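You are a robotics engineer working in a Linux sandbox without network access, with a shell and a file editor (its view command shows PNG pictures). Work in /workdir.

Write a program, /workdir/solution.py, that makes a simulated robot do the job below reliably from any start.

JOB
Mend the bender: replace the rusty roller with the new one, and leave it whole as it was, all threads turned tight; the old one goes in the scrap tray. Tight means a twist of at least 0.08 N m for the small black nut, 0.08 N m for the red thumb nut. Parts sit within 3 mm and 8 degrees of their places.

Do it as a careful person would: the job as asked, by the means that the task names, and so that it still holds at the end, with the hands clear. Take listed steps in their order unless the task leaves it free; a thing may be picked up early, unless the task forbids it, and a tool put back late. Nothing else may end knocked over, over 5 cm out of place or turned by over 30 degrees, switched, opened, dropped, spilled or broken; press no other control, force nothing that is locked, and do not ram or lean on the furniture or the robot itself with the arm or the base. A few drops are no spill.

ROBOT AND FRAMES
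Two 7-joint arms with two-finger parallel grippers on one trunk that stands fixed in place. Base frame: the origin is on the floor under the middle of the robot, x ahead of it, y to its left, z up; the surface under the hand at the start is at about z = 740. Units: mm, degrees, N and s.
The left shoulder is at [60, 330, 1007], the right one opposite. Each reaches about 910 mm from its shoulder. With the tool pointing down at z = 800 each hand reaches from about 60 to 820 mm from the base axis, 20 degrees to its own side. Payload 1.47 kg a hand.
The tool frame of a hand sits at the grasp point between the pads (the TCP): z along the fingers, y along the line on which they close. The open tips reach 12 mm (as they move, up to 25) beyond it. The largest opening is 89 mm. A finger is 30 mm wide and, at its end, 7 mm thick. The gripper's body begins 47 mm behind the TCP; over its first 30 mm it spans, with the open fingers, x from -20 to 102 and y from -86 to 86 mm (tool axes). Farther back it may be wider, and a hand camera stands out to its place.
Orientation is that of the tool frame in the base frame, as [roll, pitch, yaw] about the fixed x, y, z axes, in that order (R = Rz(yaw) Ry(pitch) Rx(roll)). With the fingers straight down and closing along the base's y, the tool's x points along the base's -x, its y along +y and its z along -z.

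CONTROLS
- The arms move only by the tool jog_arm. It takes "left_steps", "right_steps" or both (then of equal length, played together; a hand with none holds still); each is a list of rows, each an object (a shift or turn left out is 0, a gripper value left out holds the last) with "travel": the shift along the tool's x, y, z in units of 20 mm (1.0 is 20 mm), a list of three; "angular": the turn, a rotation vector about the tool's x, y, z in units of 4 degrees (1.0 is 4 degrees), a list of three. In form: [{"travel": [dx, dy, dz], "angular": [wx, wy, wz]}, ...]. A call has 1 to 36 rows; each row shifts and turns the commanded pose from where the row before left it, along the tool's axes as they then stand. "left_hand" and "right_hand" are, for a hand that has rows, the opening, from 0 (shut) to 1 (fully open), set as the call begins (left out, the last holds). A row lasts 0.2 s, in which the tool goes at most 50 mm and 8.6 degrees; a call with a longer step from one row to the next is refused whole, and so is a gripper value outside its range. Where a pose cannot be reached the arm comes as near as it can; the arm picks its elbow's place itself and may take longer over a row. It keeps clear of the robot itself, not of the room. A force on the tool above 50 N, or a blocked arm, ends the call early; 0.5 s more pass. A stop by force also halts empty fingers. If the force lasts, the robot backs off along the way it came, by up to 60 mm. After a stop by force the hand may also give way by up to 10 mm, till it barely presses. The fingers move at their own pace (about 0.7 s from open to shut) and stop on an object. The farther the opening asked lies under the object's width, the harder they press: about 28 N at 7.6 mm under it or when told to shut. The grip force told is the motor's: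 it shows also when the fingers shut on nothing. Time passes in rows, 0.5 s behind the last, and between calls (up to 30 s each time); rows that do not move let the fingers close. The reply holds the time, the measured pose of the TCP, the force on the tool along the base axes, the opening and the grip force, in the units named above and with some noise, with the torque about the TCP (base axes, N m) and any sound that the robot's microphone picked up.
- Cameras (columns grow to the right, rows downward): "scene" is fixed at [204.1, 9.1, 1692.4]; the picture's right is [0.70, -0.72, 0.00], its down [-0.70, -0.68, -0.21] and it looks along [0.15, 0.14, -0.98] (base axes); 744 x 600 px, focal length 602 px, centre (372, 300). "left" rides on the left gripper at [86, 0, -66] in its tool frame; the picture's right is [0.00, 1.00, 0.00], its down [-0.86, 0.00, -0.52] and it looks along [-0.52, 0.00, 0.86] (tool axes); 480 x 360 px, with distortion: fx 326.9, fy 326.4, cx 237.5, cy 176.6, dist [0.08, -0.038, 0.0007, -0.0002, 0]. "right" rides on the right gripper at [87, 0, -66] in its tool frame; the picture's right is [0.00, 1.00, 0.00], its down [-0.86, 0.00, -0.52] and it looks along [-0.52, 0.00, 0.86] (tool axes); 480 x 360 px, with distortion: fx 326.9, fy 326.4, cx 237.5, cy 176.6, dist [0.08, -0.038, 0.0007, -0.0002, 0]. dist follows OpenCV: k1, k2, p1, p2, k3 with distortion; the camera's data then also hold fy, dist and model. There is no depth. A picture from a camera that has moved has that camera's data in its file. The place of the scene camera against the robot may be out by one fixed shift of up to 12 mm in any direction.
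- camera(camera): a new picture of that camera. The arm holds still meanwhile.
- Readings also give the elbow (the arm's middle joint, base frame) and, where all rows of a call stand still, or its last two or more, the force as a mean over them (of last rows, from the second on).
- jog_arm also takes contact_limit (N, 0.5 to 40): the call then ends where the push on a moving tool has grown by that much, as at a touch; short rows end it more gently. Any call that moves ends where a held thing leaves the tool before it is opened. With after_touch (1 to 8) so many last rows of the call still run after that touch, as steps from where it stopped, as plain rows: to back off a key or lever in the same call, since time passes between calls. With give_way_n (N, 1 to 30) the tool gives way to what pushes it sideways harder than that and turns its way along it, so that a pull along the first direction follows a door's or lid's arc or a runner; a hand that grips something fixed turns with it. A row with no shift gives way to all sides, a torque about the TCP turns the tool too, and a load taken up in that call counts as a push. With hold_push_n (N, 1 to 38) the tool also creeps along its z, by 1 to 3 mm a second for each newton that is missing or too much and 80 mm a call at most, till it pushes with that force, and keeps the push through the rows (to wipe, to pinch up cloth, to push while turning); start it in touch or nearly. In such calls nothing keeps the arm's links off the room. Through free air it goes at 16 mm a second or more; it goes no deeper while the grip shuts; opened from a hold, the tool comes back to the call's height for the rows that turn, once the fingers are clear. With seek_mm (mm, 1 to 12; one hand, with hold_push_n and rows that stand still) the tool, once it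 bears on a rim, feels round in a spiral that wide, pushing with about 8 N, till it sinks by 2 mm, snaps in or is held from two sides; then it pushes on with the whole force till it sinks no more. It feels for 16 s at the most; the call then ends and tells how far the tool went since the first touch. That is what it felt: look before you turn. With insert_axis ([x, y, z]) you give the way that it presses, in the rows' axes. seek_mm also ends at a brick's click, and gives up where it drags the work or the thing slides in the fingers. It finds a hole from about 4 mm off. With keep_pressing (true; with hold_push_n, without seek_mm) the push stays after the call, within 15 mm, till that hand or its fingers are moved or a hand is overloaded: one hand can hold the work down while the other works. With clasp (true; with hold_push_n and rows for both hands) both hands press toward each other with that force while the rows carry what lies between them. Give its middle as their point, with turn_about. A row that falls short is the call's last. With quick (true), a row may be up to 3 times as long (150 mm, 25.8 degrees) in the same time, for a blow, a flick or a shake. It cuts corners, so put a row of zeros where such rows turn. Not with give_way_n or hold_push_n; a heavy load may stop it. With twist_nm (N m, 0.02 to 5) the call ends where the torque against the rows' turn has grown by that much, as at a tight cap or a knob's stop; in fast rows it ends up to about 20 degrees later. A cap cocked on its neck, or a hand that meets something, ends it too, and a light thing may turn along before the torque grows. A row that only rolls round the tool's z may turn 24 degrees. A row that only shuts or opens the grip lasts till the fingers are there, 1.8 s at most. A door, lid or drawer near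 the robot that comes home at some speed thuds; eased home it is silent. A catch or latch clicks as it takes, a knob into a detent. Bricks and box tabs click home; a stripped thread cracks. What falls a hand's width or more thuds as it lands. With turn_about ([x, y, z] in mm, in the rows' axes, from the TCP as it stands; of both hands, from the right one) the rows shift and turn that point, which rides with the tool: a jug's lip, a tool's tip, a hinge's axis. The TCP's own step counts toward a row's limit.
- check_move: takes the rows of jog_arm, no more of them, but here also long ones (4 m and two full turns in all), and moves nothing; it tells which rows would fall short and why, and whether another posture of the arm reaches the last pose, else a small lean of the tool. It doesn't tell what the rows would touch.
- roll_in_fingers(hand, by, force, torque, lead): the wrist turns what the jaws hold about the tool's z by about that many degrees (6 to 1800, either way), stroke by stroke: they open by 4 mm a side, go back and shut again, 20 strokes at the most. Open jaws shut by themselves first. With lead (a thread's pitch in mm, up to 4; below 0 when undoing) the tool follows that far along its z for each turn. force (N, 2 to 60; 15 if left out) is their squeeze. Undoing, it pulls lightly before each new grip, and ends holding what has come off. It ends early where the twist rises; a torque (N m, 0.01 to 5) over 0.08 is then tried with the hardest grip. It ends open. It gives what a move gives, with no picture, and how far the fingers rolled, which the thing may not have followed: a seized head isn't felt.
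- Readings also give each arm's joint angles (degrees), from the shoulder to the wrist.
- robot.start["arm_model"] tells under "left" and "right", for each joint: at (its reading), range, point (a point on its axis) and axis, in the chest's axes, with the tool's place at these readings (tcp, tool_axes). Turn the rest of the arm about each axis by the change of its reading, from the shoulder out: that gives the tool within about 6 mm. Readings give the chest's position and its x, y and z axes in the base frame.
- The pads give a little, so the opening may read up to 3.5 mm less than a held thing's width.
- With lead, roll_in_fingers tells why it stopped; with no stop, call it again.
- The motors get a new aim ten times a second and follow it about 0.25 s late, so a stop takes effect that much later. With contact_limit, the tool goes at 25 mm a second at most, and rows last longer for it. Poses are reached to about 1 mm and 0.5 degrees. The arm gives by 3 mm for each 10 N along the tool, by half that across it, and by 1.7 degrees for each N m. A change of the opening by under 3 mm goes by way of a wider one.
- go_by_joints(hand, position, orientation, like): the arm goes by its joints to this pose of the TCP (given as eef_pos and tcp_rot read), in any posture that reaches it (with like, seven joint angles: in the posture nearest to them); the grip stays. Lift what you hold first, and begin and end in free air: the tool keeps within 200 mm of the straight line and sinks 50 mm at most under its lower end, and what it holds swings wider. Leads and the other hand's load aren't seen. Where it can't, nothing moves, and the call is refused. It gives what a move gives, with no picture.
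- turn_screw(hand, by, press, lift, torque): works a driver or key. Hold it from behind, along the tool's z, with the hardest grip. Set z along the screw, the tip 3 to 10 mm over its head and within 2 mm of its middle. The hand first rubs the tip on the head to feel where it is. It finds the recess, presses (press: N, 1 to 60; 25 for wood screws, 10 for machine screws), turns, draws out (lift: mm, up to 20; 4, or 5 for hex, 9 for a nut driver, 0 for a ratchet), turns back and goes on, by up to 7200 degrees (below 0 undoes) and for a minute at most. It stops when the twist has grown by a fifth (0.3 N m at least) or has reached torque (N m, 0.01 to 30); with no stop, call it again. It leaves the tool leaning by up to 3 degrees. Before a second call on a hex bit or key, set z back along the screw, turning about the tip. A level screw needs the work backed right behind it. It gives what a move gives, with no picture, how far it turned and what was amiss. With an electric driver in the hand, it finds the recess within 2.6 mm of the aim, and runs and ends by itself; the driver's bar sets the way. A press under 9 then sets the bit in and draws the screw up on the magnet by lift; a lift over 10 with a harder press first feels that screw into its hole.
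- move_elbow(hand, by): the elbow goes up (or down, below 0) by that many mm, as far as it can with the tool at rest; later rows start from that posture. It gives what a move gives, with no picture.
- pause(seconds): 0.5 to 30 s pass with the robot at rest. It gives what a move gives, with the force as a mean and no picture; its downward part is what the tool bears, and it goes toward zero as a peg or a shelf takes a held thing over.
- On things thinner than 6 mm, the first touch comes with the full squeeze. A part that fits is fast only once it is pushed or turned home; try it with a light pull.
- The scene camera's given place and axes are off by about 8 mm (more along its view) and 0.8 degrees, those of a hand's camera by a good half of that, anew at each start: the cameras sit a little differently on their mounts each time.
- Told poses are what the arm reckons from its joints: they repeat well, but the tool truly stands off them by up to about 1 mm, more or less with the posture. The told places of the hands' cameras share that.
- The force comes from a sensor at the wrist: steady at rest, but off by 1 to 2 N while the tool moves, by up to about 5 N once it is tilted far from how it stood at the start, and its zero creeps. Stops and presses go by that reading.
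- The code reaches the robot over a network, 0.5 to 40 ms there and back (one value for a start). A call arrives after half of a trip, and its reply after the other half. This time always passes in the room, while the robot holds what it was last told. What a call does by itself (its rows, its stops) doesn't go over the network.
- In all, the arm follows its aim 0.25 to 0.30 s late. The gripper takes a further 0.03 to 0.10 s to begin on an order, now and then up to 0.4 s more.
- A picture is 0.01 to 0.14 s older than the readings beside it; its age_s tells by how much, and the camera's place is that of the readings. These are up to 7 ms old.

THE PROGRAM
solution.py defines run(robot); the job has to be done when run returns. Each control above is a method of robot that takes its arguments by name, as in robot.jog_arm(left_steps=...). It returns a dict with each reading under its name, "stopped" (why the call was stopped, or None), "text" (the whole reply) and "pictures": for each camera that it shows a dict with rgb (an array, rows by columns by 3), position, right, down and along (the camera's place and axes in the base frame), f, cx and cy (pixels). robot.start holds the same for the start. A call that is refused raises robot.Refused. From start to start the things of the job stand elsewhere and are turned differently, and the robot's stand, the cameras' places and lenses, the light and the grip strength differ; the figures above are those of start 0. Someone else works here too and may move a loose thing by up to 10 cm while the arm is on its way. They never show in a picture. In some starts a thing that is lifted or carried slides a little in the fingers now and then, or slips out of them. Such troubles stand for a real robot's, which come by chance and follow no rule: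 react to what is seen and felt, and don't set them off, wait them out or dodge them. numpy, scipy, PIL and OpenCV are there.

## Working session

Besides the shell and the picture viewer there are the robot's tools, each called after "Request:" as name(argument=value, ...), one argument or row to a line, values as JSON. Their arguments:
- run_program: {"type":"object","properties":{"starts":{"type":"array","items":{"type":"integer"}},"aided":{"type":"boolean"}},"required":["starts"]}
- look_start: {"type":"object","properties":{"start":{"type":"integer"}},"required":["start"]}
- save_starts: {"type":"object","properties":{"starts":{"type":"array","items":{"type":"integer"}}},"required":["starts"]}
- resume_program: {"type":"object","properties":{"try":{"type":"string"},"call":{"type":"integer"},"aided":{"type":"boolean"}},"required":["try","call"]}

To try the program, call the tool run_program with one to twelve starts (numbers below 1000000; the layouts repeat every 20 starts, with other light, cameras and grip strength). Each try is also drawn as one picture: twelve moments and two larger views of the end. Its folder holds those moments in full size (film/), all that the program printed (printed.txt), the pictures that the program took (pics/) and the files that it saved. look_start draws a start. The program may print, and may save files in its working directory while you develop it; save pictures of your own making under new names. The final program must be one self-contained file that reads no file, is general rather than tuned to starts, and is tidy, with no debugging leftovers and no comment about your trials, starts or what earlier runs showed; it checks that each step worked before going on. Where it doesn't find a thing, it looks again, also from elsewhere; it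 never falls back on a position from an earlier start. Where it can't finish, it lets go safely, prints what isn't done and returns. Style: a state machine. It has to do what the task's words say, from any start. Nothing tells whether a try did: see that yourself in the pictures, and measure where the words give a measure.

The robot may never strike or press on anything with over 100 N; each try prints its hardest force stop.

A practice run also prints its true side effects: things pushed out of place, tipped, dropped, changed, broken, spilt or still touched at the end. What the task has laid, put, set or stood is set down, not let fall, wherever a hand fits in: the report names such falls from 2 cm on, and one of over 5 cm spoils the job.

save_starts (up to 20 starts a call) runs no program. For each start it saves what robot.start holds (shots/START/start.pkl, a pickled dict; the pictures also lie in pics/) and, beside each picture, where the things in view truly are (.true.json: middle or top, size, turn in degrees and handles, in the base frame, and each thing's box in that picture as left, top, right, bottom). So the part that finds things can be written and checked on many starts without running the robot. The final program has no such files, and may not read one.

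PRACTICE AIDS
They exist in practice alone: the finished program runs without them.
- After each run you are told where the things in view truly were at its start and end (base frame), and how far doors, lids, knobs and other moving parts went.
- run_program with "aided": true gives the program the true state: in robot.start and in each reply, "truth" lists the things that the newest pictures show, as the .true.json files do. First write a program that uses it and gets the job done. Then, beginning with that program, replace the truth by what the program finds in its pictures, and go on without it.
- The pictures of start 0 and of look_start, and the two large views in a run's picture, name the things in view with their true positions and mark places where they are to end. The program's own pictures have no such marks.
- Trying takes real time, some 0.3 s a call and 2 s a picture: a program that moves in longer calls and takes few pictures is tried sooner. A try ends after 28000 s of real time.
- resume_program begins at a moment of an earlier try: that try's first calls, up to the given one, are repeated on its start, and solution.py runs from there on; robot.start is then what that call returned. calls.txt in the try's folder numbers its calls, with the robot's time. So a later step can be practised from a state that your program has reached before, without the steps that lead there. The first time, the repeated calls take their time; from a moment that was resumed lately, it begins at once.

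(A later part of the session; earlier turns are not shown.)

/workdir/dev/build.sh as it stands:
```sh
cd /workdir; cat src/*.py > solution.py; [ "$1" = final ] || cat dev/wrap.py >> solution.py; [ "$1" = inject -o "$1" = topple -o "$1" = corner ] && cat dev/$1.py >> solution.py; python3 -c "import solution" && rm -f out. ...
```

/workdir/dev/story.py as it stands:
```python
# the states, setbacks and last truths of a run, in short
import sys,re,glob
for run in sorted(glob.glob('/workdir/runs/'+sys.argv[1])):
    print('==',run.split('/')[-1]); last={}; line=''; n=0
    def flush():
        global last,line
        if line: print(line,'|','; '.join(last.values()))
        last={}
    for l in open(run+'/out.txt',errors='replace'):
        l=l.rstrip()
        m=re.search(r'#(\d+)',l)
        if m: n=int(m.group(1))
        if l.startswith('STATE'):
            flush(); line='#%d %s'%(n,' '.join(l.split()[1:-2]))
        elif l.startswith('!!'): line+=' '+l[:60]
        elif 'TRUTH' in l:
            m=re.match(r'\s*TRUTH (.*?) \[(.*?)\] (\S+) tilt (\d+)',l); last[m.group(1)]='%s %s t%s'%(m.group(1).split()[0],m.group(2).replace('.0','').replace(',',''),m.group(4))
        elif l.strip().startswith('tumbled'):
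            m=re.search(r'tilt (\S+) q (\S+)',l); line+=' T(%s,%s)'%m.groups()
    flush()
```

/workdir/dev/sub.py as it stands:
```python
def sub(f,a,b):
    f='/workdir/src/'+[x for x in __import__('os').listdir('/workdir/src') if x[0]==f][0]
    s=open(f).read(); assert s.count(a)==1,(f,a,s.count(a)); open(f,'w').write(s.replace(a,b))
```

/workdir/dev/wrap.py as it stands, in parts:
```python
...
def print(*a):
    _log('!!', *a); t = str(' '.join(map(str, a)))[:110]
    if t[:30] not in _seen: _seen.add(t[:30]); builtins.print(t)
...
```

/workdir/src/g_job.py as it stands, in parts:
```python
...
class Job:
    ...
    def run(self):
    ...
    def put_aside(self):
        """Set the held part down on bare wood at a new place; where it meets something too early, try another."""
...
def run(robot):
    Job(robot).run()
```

Request:
run_program(
  starts=[160,161,162,163,164,165,166,167,168,169,170,171],
  aided=true,
)

```text
start 160: the program ran to its end; ended at 654 s after 256 calls; force stops 0; side effects: none; picture: runs/039_start160/film.png
truly, at the start (base frame, mm): new roller middle [392.0, -86.0, 758.0], turned -131.0 degrees; brass guide roller middle [426.0, 103.0, 767.0], turned -90.0 degrees; brass guide roller middle [426.0, 37.0, 767.0], turned -90.0 degrees; crank middle [403.0, 36.0, 805.0], turned -90.0 degrees; white spacer middle [403.0, 70.0, 802.0], turned -90.0 degrees; small black nut middle [426.0, 103.0, 779.0], turned -90.0 degrees; small black nut middle [426.0, 37.0, 779.0], turned -90.0 degrees; red thumb nut middle [403.0, 70.0, 813.0], turned -90.0 degrees; rusty roller middle [403.0, 70.0, 778.0], turned -90.0 degrees; scrap top [349.0, 266.0, 744.0], turned -125.0 degrees; scrap tray middle [349.0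, 266.0, 754.0], turned -125.0 degrees; knob carton middle [483.0, -250.0, 752.0], turned -96.0 degrees; pick carton middle [403.0, -240.0, 749.0], turned -82.0 degrees; pickup carton middle [568.0, -240.0, 753.0], turned -86.0 degrees; bender leaflet middle [699.0, 191.0, 873.0], turned -84.0 degrees; blue card box inner wall middle [453.0, -371.0, 741.0], turned to 0.0 degrees (shut 90.0, open 0.0)
truly, at the end (base frame, mm): new roller middle [403.0, 70.0, 778.0], turned -90.0 degrees; brass guide roller middle [426.0, 103.0, 767.0], turned -90.0 degrees; brass guide roller middle [426.0, 37.0, 767.0], turned -90.0 degrees; crank middle [403.0, 36.0, 805.0], turned -90.0 degrees; white spacer middle [403.0, 70.0, 802.0], turned 29.0 degrees; small black nut middle [426.0, 103.0, 779.0], turned -90.0 degrees; small black nut middle [426.0, 37.0, 779.0], turned -90.0 degrees; red thumb nut middle [403.0, 70.0, 813.0], turned -91.0 degrees; rusty roller middle [349.0, 266.0, 762.0], turned -116.0 degrees; scrap top [349.0, 266.0, 744.0], turned -125.0 degrees; scrap tray middle [349.0, 266.0, 754.0], turned -125.0 degrees; bender leaflet middle [699.0, 191.0, 873.0], turned -84.0 degrees
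truly, parts that move: blue card box inner wall turns from 90 (shut) to 0 (open) degrees: 0 at the start, 0 to 0 on the way, 0 at the end
The bender is mended and the rusty roller is in the scrap tray.

start 161: the program ran to its end; ended at 662 s after 260 calls; force stops 0; side effects: none; picture: runs/039_start161/film.png
truly, at the start (base frame, mm): new roller middle [438.0, 119.0, 758.0], turned 168.0 degrees; brass guide roller middle [376.0, 53.0, 767.0], turned -90.0 degrees; brass guide roller middle [376.0, -13.0, 767.0], turned -90.0 degrees; crank middle [353.0, -14.0, 805.0], turned -90.0 degrees; white spacer middle [353.0, 20.0, 802.0], turned -90.0 degrees; small black nut middle [376.0, 53.0, 779.0], turned -90.0 degrees; small black nut middle [376.0, -13.0, 779.0], turned -90.0 degrees; red thumb nut middle [353.0, 20.0, 813.0], turned -90.0 degrees; rusty roller middle [353.0, 20.0, 778.0], turned -90.0 degrees; scrap top [307.0, 247.0, 744.0], turned -60.0 degrees; bender leaflet middle [592.0, 131.0, 873.0], turned -91.0 degrees; scrap tray middle [307.0, 247.0, 754.0], turned -60.0 degrees; pick carton middle [353.0, -290.0, 749.0], turned -82.0 degrees; knob carton middle [433.0, -300.0, 752.0], turned -96.0 degrees; pickup carton middle [518.0, -290.0, 753.0], turned -86.0 degrees; wax tin middle [273.0, -300.0, 749.0], turned -90.0 degrees
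truly, at the end (base frame, mm): new roller middle [353.0, 20.0, 778.0], turned -180.0 degrees; brass guide roller middle [376.0, 53.0, 767.0], turned -90.0 degrees; brass guide roller middle [376.0, -13.0, 767.0], turned -90.0 degrees; crank middle [353.0, -14.0, 805.0], turned -90.0 degrees; white spacer middle [353.0, 20.0, 802.0], turned 139.0 degrees; small black nut middle [376.0, 53.0, 779.0], turned -90.0 degrees; small black nut middle [376.0, -13.0, 779.0], turned -90.0 degrees; red thumb nut middle [353.0, 20.0, 813.0], turned -61.0 degrees; rusty roller middle [307.0, 247.0, 762.0], turned -113.0 degrees; scrap top [307.0, 247.0, 744.0], turned -60.0 degrees; bender leaflet middle [592.0, 131.0, 873.0], turned -91.0 degrees; scrap tray middle [307.0, 247.0, 754.0], turned -60.0 degrees
The bender is mended and the rusty roller is in the scrap tray.

start 162: the program ran to its end; ended at 664 s after 252 calls; force stops 0; side effects: none; picture: runs/039_start162/film.png
truly, at the start (base frame, mm): new roller middle [536.0, -17.0, 758.0], turned 98.0 degrees; brass guide roller middle [426.0, 103.0, 767.0], turned -90.0 degrees; brass guide roller middle [426.0, 37.0, 767.0], turned -90.0 degrees; crank middle [403.0, 36.0, 805.0], turned -90.0 degrees; white spacer middle [403.0, 70.0, 802.0], turned -90.0 degrees; small black nut middle [426.0, 103.0, 779.0], turned -90.0 degrees; small black nut middle [426.0, 37.0, 779.0], turned -90.0 degrees; red thumb nut middle [403.0, 70.0, 813.0], turned -90.0 degrees; rusty roller middle [403.0, 70.0, 778.0], turned -90.0 degrees; scrap top [329.0, 254.0, 744.0], turned -68.0 degrees; scrap tray middle [329.0, 254.0, 754.0], turned -68.0 degrees; pick carton middle [403.0, -240.0, 749.0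], turned -82.0 degrees; wax tin middle [323.0, -250.0, 749.0], turned -90.0 degrees; knob carton middle [483.0, -250.0, 752.0], turned -96.0 degrees; pickup carton middle [568.0, -240.0, 753.0], turned -86.0 degrees; bender leaflet middle [703.0, 129.0, 873.0], turned -94.0 degrees
truly, at the end (base frame, mm): new roller middle [403.0, 70.0, 778.0], turned 91.0 degrees; brass guide roller middle [426.0, 103.0, 767.0], turned -90.0 degrees; brass guide roller middle [426.0, 37.0, 767.0], turned -90.0 degrees; crank middle [403.0, 36.0, 805.0], turned -90.0 degrees; small black nut middle [426.0, 103.0, 779.0], turned -90.0 degrees; small black nut middle [426.0, 37.0, 779.0], turned -90.0 degrees; red thumb nut middle [403.0, 70.0, 813.0], turned -91.0 degrees; rusty roller middle [329.0, 254.0, 762.0], turned -115.0 degrees; scrap top [329.0, 254.0, 744.0], turned -68.0 degrees; scrap tray middle [329.0, 254.0, 754.0], turned -68.0 degrees; bender leaflet middle [703.0, 129.0, 873.0], turned -94.0 degrees
truly, parts that move: blue card box inner wall turns from 90 (shut) to 0 (open) degrees: 0 at the start, 0 to 0 on the way, 0 at the end; blue card box wall top turns from 90 (shut) to 0 (open) degrees: 0 at the start, 0 to 0 on the way, 0 at the end; blue card box front wall turns from 90 (shut) to 0 (open) degrees: -0 at the start, -0 to -0 on the way, -0 at the end; blue card box left front ear turns from 90 (shut) to 0 (open) degrees: -0 at the start, -0 to -0 on the way, -0 at the end
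The bender is mended and the rusty roller is in the scrap tray.

start 163: the program ran to its end; ended at 670 s after 284 calls; force stops 0; side effects: none; picture: runs/039_start163/film.png
truly, at the start (base frame, mm): new roller middle [255.0, -102.0, 758.0], turned 53.0 degrees; brass guide roller middle [376.0, 153.0, 767.0], turned -90.0 degrees; brass guide roller middle [376.0, 87.0, 767.0], turned -90.0 degrees; crank middle [353.0, 85.0, 805.0], turned -90.0 degrees; white spacer middle [353.0, 120.0, 802.0], turned -90.0 degrees; small black nut middle [376.0, 153.0, 779.0], turned -90.0 degrees; small black nut middle [376.0, 87.0, 779.0], turned -90.0 degrees; red thumb nut middle [353.0, 120.0, 813.0], turned -90.0 degrees; rusty roller middle [353.0, 120.0, 778.0], turned -90.0 degrees; scrap top [353.0, 367.0, 744.0], turned -73.0 degrees; pickup carton middle [518.0, -190.0, 753.0], turned -86.0 degrees; knob carton middle [433.0, -200.0, 752.0], turned -96.0 degrees; pick carton middle [353.0, -190.0, 749.0], turned -82.0 degrees; scrap tray middle [353.0, 367.0, 754.0], turned -73.0 degrees; wax tin middle [273.0, -200.0, 749.0], turned -90.0 degrees; bender leaflet middle [656.0, 227.0, 873.0], turned -92.0 degrees
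truly, at the end (base frame, mm): new roller middle [353.0, 120.0, 778.0], turned 90.0 degrees; brass guide roller middle [376.0, 153.0, 767.0], turned -90.0 degrees; brass guide roller middle [376.0, 87.0, 767.0], turned -90.0 degrees; crank middle [353.0, 85.0, 805.0], turned -90.0 degrees; white spacer middle [353.0, 120.0, 802.0], turned 68.0 degrees; small black nut middle [376.0, 153.0, 779.0], turned -90.0 degrees; small black nut middle [376.0, 87.0, 779.0], turned -90.0 degrees; red thumb nut middle [353.0, 120.0, 813.0], turned -1.0 degrees; rusty roller middle [353.0, 367.0, 762.0], turned -113.0 degrees; scrap top [353.0, 367.0, 744.0], turned -73.0 degrees; scrap tray middle [353.0, 367.0, 754.0], turned -73.0 degrees; bender leaflet middle [656.0, 227.0, 873.0], turned -92.0 degrees
truly, parts that move: blue card box inner wall turns from 90 (shut) to 0 (open) degrees: 0 at the start, 0 to 0 on the way, 0 at the end; blue card box right front ear turns from 90 (shut) to 0 (open) degrees: -0 at the start, -0 to -0 on the way, -0 at the end; blue card box wall top turns from 90 (shut) to 0 (open) degrees: 0 at the start, 0 to 0 on the way, 0 at the end
The bender is mended and the rusty roller is in the scrap tray.

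start 164: the program ran to its end; ended at 706 s after 290 calls; force stops 0; side effects: none; picture: runs/039_start164/film.png
truly, at the start (base frame, mm): new roller middle [409.0, -29.0, 758.0], turned 178.0 degrees; brass guide roller middle [426.0, 153.0, 767.0], turned -90.0 degrees; brass guide roller middle [426.0, 87.0, 767.0], turned -90.0 degrees; crank middle [403.0, 85.0, 805.0], turned -90.0 degrees; white spacer middle [403.0, 120.0, 802.0], turned -90.0 degrees; small black nut middle [426.0, 153.0, 779.0], turned -90.0 degrees; small black nut middle [426.0, 87.0, 779.0], turned -90.0 degrees; red thumb nut middle [403.0, 120.0, 813.0], turned -90.0 degrees; rusty roller middle [403.0, 120.0, 778.0], turned -90.0 degrees; scrap top [458.0, 304.0, 744.0], turned -108.0 degrees; scrap tray middle [458.0, 304.0, 754.0], turned -108.0 degrees; bender leaflet middle [709.0, 162.0, 873.0], turned -76.0 degrees; pickup carton middle [568.0, -190.0, 753.0], turned -86.0 degrees; knob carton middle [483.0, -200.0, 752.0], turned -96.0 degrees; pick carton middle [403.0, -190.0, 749.0], turned -82.0 degrees; wax tin middle [323.0, -200.0, 749.0], turned -90.0 degrees
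truly, at the end (base frame, mm): new roller middle [403.0, 120.0, 778.0], turned -179.0 degrees; brass guide roller middle [426.0, 153.0, 767.0], turned -90.0 degrees; brass guide roller middle [426.0, 87.0, 767.0], turned -90.0 degrees; crank middle [403.0, 86.0, 805.0], turned -90.0 degrees; white spacer middle [403.0, 120.0, 802.0], turned -29.0 degrees; small black nut middle [426.0, 153.0, 779.0], turned -90.0 degrees; small black nut middle [426.0, 87.0, 779.0], turned -90.0 degrees; red thumb nut middle [403.0, 120.0, 813.0], turned -60.0 degrees; rusty roller middle [454.0, 298.0, 762.0], turned -122.0 degrees; scrap top [458.0, 304.0, 744.0], turned -108.0 degrees; scrap tray middle [458.0, 304.0, 754.0], turned -108.0 degrees; bender leaflet middle [709.0, 162.0, 873.0], turned -76.0 degrees
truly, parts that move: blue card box inner wall turns from 90 (shut) to 0 (open) degrees: 0 at the start, 0 to 0 on the way, 0 at the end; blue card box wall top turns from 90 (shut) to 0 (open) degrees: 0 at the start, 0 to 0 on the way, 0 at the end
The bender is mended and the rusty roller is in the scrap tray.

start 165: the program ran to its end; ended at 676 s after 260 calls; force stops 0; side effects: none; picture: runs/039_start165/film.png
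truly, at the start (base frame, mm): new roller middle [322.0, -108.0, 758.0], turned 178.0 degrees; brass guide roller middle [376.0, 53.0, 767.0], turned -90.0 degrees; brass guide roller middle [376.0, -13.0, 767.0], turned -90.0 degrees; crank middle [353.0, -14.0, 805.0], turned -90.0 degrees; white spacer middle [353.0, 20.0, 802.0], turned -90.0 degrees; small black nut middle [376.0, 53.0, 779.0], turned -90.0 degrees; small black nut middle [376.0, -13.0, 779.0], turned -90.0 degrees; red thumb nut middle [353.0, 20.0, 813.0], turned -90.0 degrees; rusty roller middle [353.0, 20.0, 778.0], turned -90.0 degrees; scrap top [403.0, 243.0, 744.0], turned -111.0 degrees; scrap tray middle [403.0, 243.0, 754.0], turned -111.0 degrees; knob carton middle [433.0, -300.0, 752.0], turned -96.0 degrees; pick carton middle [353.0, -290.0, 749.0], turned -82.0 degrees; pickup carton middle [518.0, -290.0, 753.0], turned -86.0 degrees; wax tin middle [273.0, -300.0, 749.0], turned -90.0 degrees; bender leaflet middle [638.0, 4.0, 873.0], turned -104.0 degrees
truly, at the end (base frame, mm): new roller middle [353.0, 20.0, 778.0], turned 180.0 degrees; brass guide roller middle [376.0, 53.0, 767.0], turned -90.0 degrees; brass guide roller middle [376.0, -13.0, 767.0], turned -90.0 degrees; crank middle [353.0, -15.0, 805.0], turned -90.0 degrees; white spacer middle [353.0, 20.0, 802.0], turned 130.0 degrees; small black nut middle [376.0, 53.0, 779.0], turned -90.0 degrees; small black nut middle [376.0, -13.0, 779.0], turned -90.0 degrees; red thumb nut middle [353.0, 20.0, 813.0], turned -61.0 degrees; rusty roller middle [404.0, 244.0, 762.0], turned -121.0 degrees; scrap top [403.0, 243.0, 744.0], turned -111.0 degrees; scrap tray middle [403.0, 243.0, 754.0], turned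 -111.0 degrees; bender leaflet middle [638.0, 4.0, 873.0], turned -104.0 degrees
truly, parts that move: blue card box inner wall turns from 90 (shut) to 0 (open) degrees: 0 at the start, 0 to 0 on the way, 0 at the end
The bender is mended and the rusty roller is in the scrap tray.

start 166: the program ran to its end; ended at 660 s after 259 calls; force stops 0; side effects: none; picture: runs/039_start166/film.png
truly, at the start (base frame, mm): new roller middle [335.0, -51.0, 758.0], turned -62.0 degrees; brass guide roller middle [376.0, 153.0, 767.0], turned -90.0 degrees; brass guide roller middle [376.0, 87.0, 767.0], turned -90.0 degrees; crank middle [353.0, 86.0, 805.0], turned -90.0 degrees; small black nut middle [376.0, 153.0, 779.0], turned -90.0 degrees; small black nut middle [376.0, 87.0, 779.0], turned -90.0 degrees; red thumb nut middle [353.0, 120.0, 813.0], turned -90.0 degrees; rusty roller middle [353.0, 120.0, 778.0], turned -90.0 degrees; scrap top [376.0, 305.0, 744.0], turned -109.0 degrees; scrap tray middle [376.0, 305.0, 754.0], turned -109.0 degrees; bender leaflet middle [660.0, 194.0, 873.0], turned -92.0 degrees; pick carton middle [353.0, -190.0, 749.0], turned -82.0 degrees; knob carton middle [433.0, -200.0, 752.0], turned -96.0 degrees; pickup carton middle [518.0, -190.0, 753.0], turned -86.0 degrees; wax tin middle [273.0, -200.0, 749.0], turned -90.0 degrees
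truly, at the end (base frame, mm): new roller middle [353.0, 120.0, 778.0], turned -90.0 degrees; brass guide roller middle [376.0, 153.0, 767.0], turned -90.0 degrees; brass guide roller middle [376.0, 87.0, 767.0], turned -90.0 degrees; crank middle [353.0, 86.0, 805.0], turned -90.0 degrees; small black nut middle [376.0, 153.0, 779.0], turned -90.0 degrees; small black nut middle [376.0, 87.0, 779.0], turned -90.0 degrees; red thumb nut middle [353.0, 120.0, 813.0], turned -1.0 degrees; rusty roller middle [377.0, 304.0, 762.0], turned -116.0 degrees; scrap top [376.0, 305.0, 744.0], turned -109.0 degrees; scrap tray middle [376.0, 305.0, 754.0], turned -109.0 degrees; bender leaflet middle [660.0, 194.0, 873.0], turned -92.0 degrees
truly, parts that move: blue card box inner wall turns from 90 (shut) to 0 (open) degrees: 0 at the start, 0 to 0 on the way, 0 at the end; blue card box wall top turns from 90 (shut) to 0 (open) degrees: 0 at the start, 0 to 0 on the way, 0 at the end; blue card box front wall turns from 90 (shut) to 0 (open) degrees: -0 at the start, -0 to -0 on the way, -0 at the end; blue card box right front ear turns from 90 (shut) to 0 (open) degrees: -0 at the start, -0 to -0 on the way, -0 at the end
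The bender is mended and the rusty roller is in the scrap tray.

start 167: the program ran to its end; ended at 661 s after 259 calls; force stops 0; side effects: none; picture: runs/039_start167/film.png
truly, at the start (base frame, mm): new roller middle [310.0, 130.0, 758.0], turned -6.0 degrees; brass guide roller middle [376.0, 53.0, 767.0], turned -90.0 degrees; brass guide roller middle [376.0, -13.0, 767.0], turned -90.0 degrees; crank middle [353.0, -15.0, 805.0], turned -90.0 degrees; white spacer middle [353.0, 20.0, 802.0], turned -90.0 degrees; small black nut middle [376.0, 53.0, 779.0], turned -90.0 degrees; small black nut middle [376.0, -13.0, 779.0], turned -90.0 degrees; red thumb nut middle [353.0, 20.0, 813.0], turned -90.0 degrees; rusty roller middle [353.0, 20.0, 778.0], turned -90.0 degrees; scrap top [304.0, 251.0, 744.0], turned -124.0 degrees; scrap tray middle [304.0, 251.0, 754.0], turned -124.0 degrees; bender leaflet middle [581.0, 146.0, 873.0], turned -92.0 degrees; pick carton middle [353.0, -290.0, 749.0], turned -82.0 degrees; knob carton middle [433.0, -300.0, 752.0], turned -96.0 degrees; pickup carton middle [518.0, -290.0, 753.0], turned -86.0 degrees; wax tin middle [273.0, -300.0, 749.0], turned -90.0 degrees
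truly, at the end (base frame, mm): new roller middle [353.0, 20.0, 778.0], turned 0.0 degrees; brass guide roller middle [376.0, 53.0, 767.0], turned -90.0 degrees; brass guide roller middle [376.0, -13.0, 767.0], turned -90.0 degrees; crank middle [353.0, -14.0, 805.0], turned -91.0 degrees; white spacer middle [353.0, 20.0, 802.0], turned 70.0 degrees; small black nut middle [376.0, 53.0, 779.0], turned -90.0 degrees; small black nut middle [376.0, -13.0, 779.0], turned -90.0 degrees; red thumb nut middle [353.0, 20.0, 813.0], turned -91.0 degrees; rusty roller middle [304.0, 252.0, 762.0], turned -113.0 degrees; scrap top [304.0, 251.0, 744.0], turned -124.0 degrees; bender leaflet middle [581.0, 146.0, 873.0], turned -92.0 degrees; scrap tray middle [304.0, 251.0, 754.0], turned -124.0 degrees
The bender is mended and the rusty roller is in the scrap tray.

start 168: the program ran to its end; ended at 664 s after 269 calls; force stops 0; side effects: none; picture: runs/039_start168/film.png
truly, at the start (base frame, mm): new roller middle [251.0, 5.0, 758.0], turned 173.0 degrees; brass guide roller middle [376.0, 53.0, 767.0], turned -90.0 degrees; brass guide roller middle [376.0, -13.0, 767.0], turned -90.0 degrees; crank middle [353.0, -14.0, 805.0], turned -90.0 degrees; white spacer middle [353.0, 20.0, 802.0], turned -90.0 degrees; small black nut middle [376.0, 53.0, 779.0], turned -90.0 degrees; small black nut middle [376.0, -13.0, 779.0], turned -90.0 degrees; red thumb nut middle [353.0, 20.0, 813.0], turned -90.0 degrees; rusty roller middle [353.0, 20.0, 778.0], turned -90.0 degrees; scrap top [380.0, 206.0, 744.0], turned -101.0 degrees; knob carton middle [433.0, -300.0, 752.0], turned -96.0 degrees; pickup carton middle [518.0, -290.0,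 753.0], turned -86.0 degrees; pick carton middle [353.0, -290.0, 749.0], turned -82.0 degrees; bender leaflet middle [654.0, 21.0, 873.0], turned -87.0 degrees; wax tin middle [273.0, -300.0, 749.0], turned -90.0 degrees; scrap tray middle [380.0, 206.0, 754.0], turned -101.0 degrees
truly, at the end (base frame, mm): new roller middle [353.0, 20.0, 778.0], turned -180.0 degrees; brass guide roller middle [376.0, 53.0, 767.0], turned -90.0 degrees; brass guide roller middle [376.0, -13.0, 767.0], turned -90.0 degrees; crank middle [353.0, -14.0, 805.0], turned -90.0 degrees; white spacer middle [353.0, 20.0, 802.0], turned 132.0 degrees; small black nut middle [376.0, 53.0, 779.0], turned -90.0 degrees; small black nut middle [376.0, -13.0, 779.0], turned -90.0 degrees; red thumb nut middle [353.0, 20.0, 813.0], turned 2.0 degrees; rusty roller middle [380.0, 206.0, 762.0], turned -121.0 degrees; scrap top [380.0, 206.0, 744.0], turned -101.0 degrees; scrap tray middle [380.0, 206.0, 754.0], turned -101.0 degrees; bender leaflet middle [654.0, 21.0, 873.0], turned -87.0 degrees
truly, parts that move: blue card box inner wall turns from 90 (shut) to 0 (open) degrees: 0 at the start, 0 to 0 on the way, 0 at the end
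The bender is mended and the rusty roller is in the scrap tray.

start 169: the program ran to its end; ended at 738 s after 321 calls; force stops 0; side effects: none; picture: runs/039_start169/film.png
truly, at the start (base frame, mm): new roller middle [333.0, -187.0, 758.0], turned 58.0 degrees; brass guide roller middle [376.0, 53.0, 767.0], turned -90.0 degrees; brass guide roller middle [376.0, -13.0, 767.0], turned -90.0 degrees; crank middle [353.0, -15.0, 805.0], turned -90.0 degrees; white spacer middle [353.0, 20.0, 802.0], turned -90.0 degrees; small black nut middle [376.0, 53.0, 779.0], turned -90.0 degrees; small black nut middle [376.0, -13.0, 779.0], turned -90.0 degrees; red thumb nut middle [353.0, 20.0, 813.0], turned -90.0 degrees; rusty roller middle [353.0, 20.0, 778.0], turned -90.0 degrees; scrap top [307.0, 208.0, 744.0], turned -121.0 degrees; scrap tray middle [307.0, 208.0, 754.0], turned -121.0 degrees; bender leaflet middle [621.0, 116.0, 873.0], turned -91.0 degrees; pick carton middle [353.0, -290.0, 749.0], turned -82.0 degrees; knob carton middle [433.0, -300.0, 752.0], turned -96.0 degrees; wax tin middle [273.0, -300.0, 749.0], turned -90.0 degrees; pickup carton middle [518.0, -290.0, 753.0], turned -86.0 degrees
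truly, at the end (base frame, mm): new roller middle [353.0, 20.0, 778.0], turned 90.0 degrees; brass guide roller middle [376.0, 53.0, 767.0], turned -90.0 degrees; brass guide roller middle [376.0, -13.0, 767.0], turned -90.0 degrees; crank middle [353.0, -15.0, 805.0], turned -90.0 degrees; white spacer middle [353.0, 20.0, 802.0], turned 119.0 degrees; small black nut middle [376.0, 53.0, 779.0], turned -90.0 degrees; small black nut middle [376.0, -13.0, 779.0], turned -90.0 degrees; red thumb nut middle [353.0, 20.0, 813.0], turned -1.0 degrees; rusty roller middle [306.0, 208.0, 762.0], turned -114.0 degrees; scrap top [307.0, 208.0, 744.0], turned -121.0 degrees; scrap tray middle [307.0, 208.0, 754.0], turned -121.0 degrees; bender leaflet middle [621.0, 116.0, 873.0], turned -91.0 degrees
truly, parts that move: blue card box inner wall turns from 90 (shut) to 0 (open) degrees: 0 at the start, 0 to 0 on the way, 0 at the end; blue card box wall top turns from 90 (shut) to 0 (open) degrees: 0 at the start, 0 to 0 on the way, 0 at the end
put_on: stopped in row 1 (right hand): the held thing left the tool
put_on: stopped in row 2 (right hand): the held thing left the tool
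The bender is mended and the rusty roller is in the scrap tray.

start 170: the program ran to its end; ended at 676 s after 270 calls; force stops 0; side effects: none; picture: runs/039_start170/film.png
truly, at the start (base frame, mm): new roller middle [553.0, 51.0, 758.0], turned -75.0 degrees; brass guide roller middle [476.0, 53.0, 767.0], turned -90.0 degrees; brass guide roller middle [476.0, -13.0, 767.0], turned -90.0 degrees; crank middle [453.0, -14.0, 805.0], turned -90.0 degrees; white spacer middle [453.0, 20.0, 802.0], turned -90.0 degrees; small black nut middle [476.0, 53.0, 779.0], turned -90.0 degrees; small black nut middle [476.0, -13.0, 779.0], turned -90.0 degrees; red thumb nut middle [453.0, 20.0, 813.0], turned -90.0 degrees; rusty roller middle [453.0, 20.0, 778.0], turned -90.0 degrees; scrap top [456.0, 249.0, 744.0], turned -109.0 degrees; scrap tray middle [456.0, 249.0, 754.0], turned -109.0 degrees; pick carton middle [453.0, -290.0, 749.0], turned -82.0 degrees; knob carton middle [533.0, -300.0, 752.0], turned -96.0 degrees; wax tin middle [373.0, -300.0, 749.0], turned -90.0 degrees; pickup carton middle [618.0, -290.0, 753.0], turned -86.0 degrees; bender leaflet middle [719.0, 161.0, 873.0], turned -98.0 degrees
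truly, at the end (base frame, mm): new roller middle [453.0, 20.0, 778.0], turned -90.0 degrees; brass guide roller middle [476.0, 53.0, 767.0], turned -90.0 degrees; brass guide roller middle [476.0, -13.0, 767.0], turned -90.0 degrees; crank middle [453.0, -14.0, 805.0], turned -91.0 degrees; white spacer middle [453.0, 20.0, 802.0], turned 76.0 degrees; small black nut middle [476.0, 53.0, 779.0], turned -90.0 degrees; small black nut middle [476.0, -13.0, 779.0], turned -90.0 degrees; red thumb nut middle [453.0, 20.0, 813.0], turned -121.0 degrees; rusty roller middle [456.0, 249.0, 762.0], turned -124.0 degrees; scrap top [456.0, 249.0, 744.0], turned -109.0 degrees; scrap tray middle [456.0, 249.0, 754.0], turned -109.0 degrees; bender leaflet middle [719.0, 161.0, 873.0], turned -98.0 degrees
truly, parts that move: blue card box inner wall turns from 90 (shut) to 0 (open) degrees: 0 at the start, 0 to 0 on the way, 0 at the end; blue card box wall top turns from 90 (shut) to 0 (open) degrees: 0 at the start, 0 to 0 on the way, 0 at the end
The bender is mended and the rusty roller is in the scrap tray.

start 171: the program ran to its end; ended at 658 s after 259 calls; force stops 0; side effects: none; picture: runs/039_start171/film.png
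truly, at the start (base frame, mm): new roller middle [483.0, 112.0, 758.0], turned 29.0 degrees; brass guide roller middle [376.0, 53.0, 767.0], turned -90.0 degrees; brass guide roller middle [376.0, -13.0, 767.0], turned -90.0 degrees; crank middle [353.0, -14.0, 805.0], turned -90.0 degrees; white spacer middle [353.0, 20.0, 802.0], turned -90.0 degrees; small black nut middle [376.0, 53.0, 779.0], turned -90.0 degrees; small black nut middle [376.0, -13.0, 779.0], turned -90.0 degrees; red thumb nut middle [353.0, 20.0, 813.0], turned -90.0 degrees; rusty roller middle [353.0, 20.0, 778.0], turned -90.0 degrees; scrap top [360.0, 246.0, 744.0], turned -82.0 degrees; scrap tray middle [360.0, 246.0, 754.0], turned -82.0 degrees; bender leaflet middle [668.0, 96.0, 873.0], turned -101.0 degrees; pick carton middle [353.0, -290.0, 749.0], turned -82.0 degrees; knob carton middle [433.0, -300.0, 752.0], turned -96.0 degrees; pickup carton middle [518.0, -290.0, 753.0], turned -86.0 degrees; wax tin middle [273.0, -300.0, 749.0], turned -90.0 degrees
truly, at the end (base frame, mm): new roller middle [353.0, 20.0, 778.0], turned 1.0 degrees; brass guide roller middle [376.0, 53.0, 767.0], turned -90.0 degrees; brass guide roller middle [376.0, -13.0, 767.0], turned -90.0 degrees; crank middle [353.0, -15.0, 805.0], turned -90.0 degrees; white spacer middle [353.0, 20.0, 802.0], turned 74.0 degrees; small black nut middle [376.0, 53.0, 779.0], turned -90.0 degrees; small black nut middle [376.0, -13.0, 779.0], turned -90.0 degrees; red thumb nut middle [353.0, 20.0, 813.0], turned -1.0 degrees; rusty roller middle [361.0, 245.0, 762.0], turned -118.0 degrees; scrap top [360.0, 246.0, 744.0], turned -82.0 degrees; scrap tray middle [360.0, 246.0, 754.0], turned -82.0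 degrees; bender leaflet middle [668.0, 96.0, 873.0], turned -101.0 degrees
The bender is mended and the rusty roller is in the scrap tray.
```

```bash
cd /workdir && grep -l Traceback runs/0[23]*/out.txt | tail; cat > dev/e39.py <<'EOF'
import sys; sys.path.insert(0,'/workdir/dev')
from sub import sub
sub('g','''    def run(self):
        state = self.park_left_arm
''','''    def run(self):
        """Go from state to state. A step that fails, for whatever reason, leads to recovery."""
        state = self.park_left_arm
''')
sub('g','''            except (Setback, self.robot.Refused) as setback:
                print(f'{state.__name__}: {setback}')''','''            except Exception as setback:
                print(f'{state.__name__}: {setback}')''')
sub('g','''            with contextlib.suppress(Setback, self.robot.Refused):
                self.put_aside()''','''            with contextlib.suppress(Exception):
                self.put_aside()''')
EOF
python3 dev/e39.py && sh dev/build.sh; python3 dev/story.py 039_start169 | cut -c1-180 | sed -n 18,60p;  python3 dev/story.py 039_start164 | cut -c1-180 | head -24
```

```text
1903 solution.py
#117 lift rusty roller | rusty 353 21 850 t0
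#118 scrap rusty roller | rusty 306 208 762 t0
#128 tighten_guides None | 
#143 take new roller | 
#152 lift new roller | new 332 -187 771 t0
#153 put_on new roller !! put_on: stopped in row 1 (right hand): the held thing lef | new 336 -184 758 t0
#155 recover new roller | 
#159 search new roller | 
#170 take new roller | 
#177 lift new roller | 
#178 put_on new roller !! put_on: stopped in row 2 (right hand): the held thing lef | 
#179 recover new roller | 
#184 search new roller T(121.8,0.00) | 
#201 take new roller | 
#208 lift new roller | new 336 -184 771 t0
#209 put_on new roller | new 353 20 778 t0
#215 leave_on_post new roller | 
#219 take crank | 
#226 lift crank | crank 389 -125 773 t1
#227 put_on crank | crank 353 -14 807 t1
#232 leave_on_post crank | crank 353 -15 805 t5
#236 take white spacer | 
#245 lift white spacer | white 459 -40 757 t0
#246 put_on white spacer | white 353 20 804 t8
#264 leave_on_post white spacer | white 353 20 802 t5
#268 take red thumb nut | 
#276 lift red thumb nut | red 460 19 759 t0
#277 put_on red thumb nut | red 353 20 819 t0
#282 start_thread red thumb nut | red 353 20 819 t0
#285 screw_on red thumb nut | red 353 20 813 t0; white 353 20 802 t1; crank 353 -15 806 t2
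#311 inspect None | 
#319 withdraw None !! The bender is mended and the rusty roller is in the scrap | 
== 039_start164
#0 park_left_arm None | 
#1 find_bender None | 
#5 survey None | 
#15 measure_bender None | 
#35 search scrap tray | 
#45 search new roller | 
#53 unscrew red thumb nut | white 403 120 802 t4; red 403 120 824 t2
#64 lift red thumb nut | red 404 120 839 t2
#65 put_aside red thumb nut | red 497 105 747 t1
#76 take white spacer | 
#86 lift white spacer | white 402 120 837 t4
#87 put_aside white spacer | white 519 81 745 t0
#96 take crank | 
#104 lift crank | crank 402 85 851 t4
#105 put_aside crank | crank 520 9 760 t0
#115 take rusty roller | 
#124 lift rusty roller | rusty 403 120 850 t0
#125 scrap rusty roller | rusty 454 298 762 t0
#140 tighten_guides None | 
#155 take new roller | 
#164 lift new roller | new 410 -29 770 t0
#165 put_on new roller | new 403 120 778 t0
#171 leave_on_post new roller | 
```

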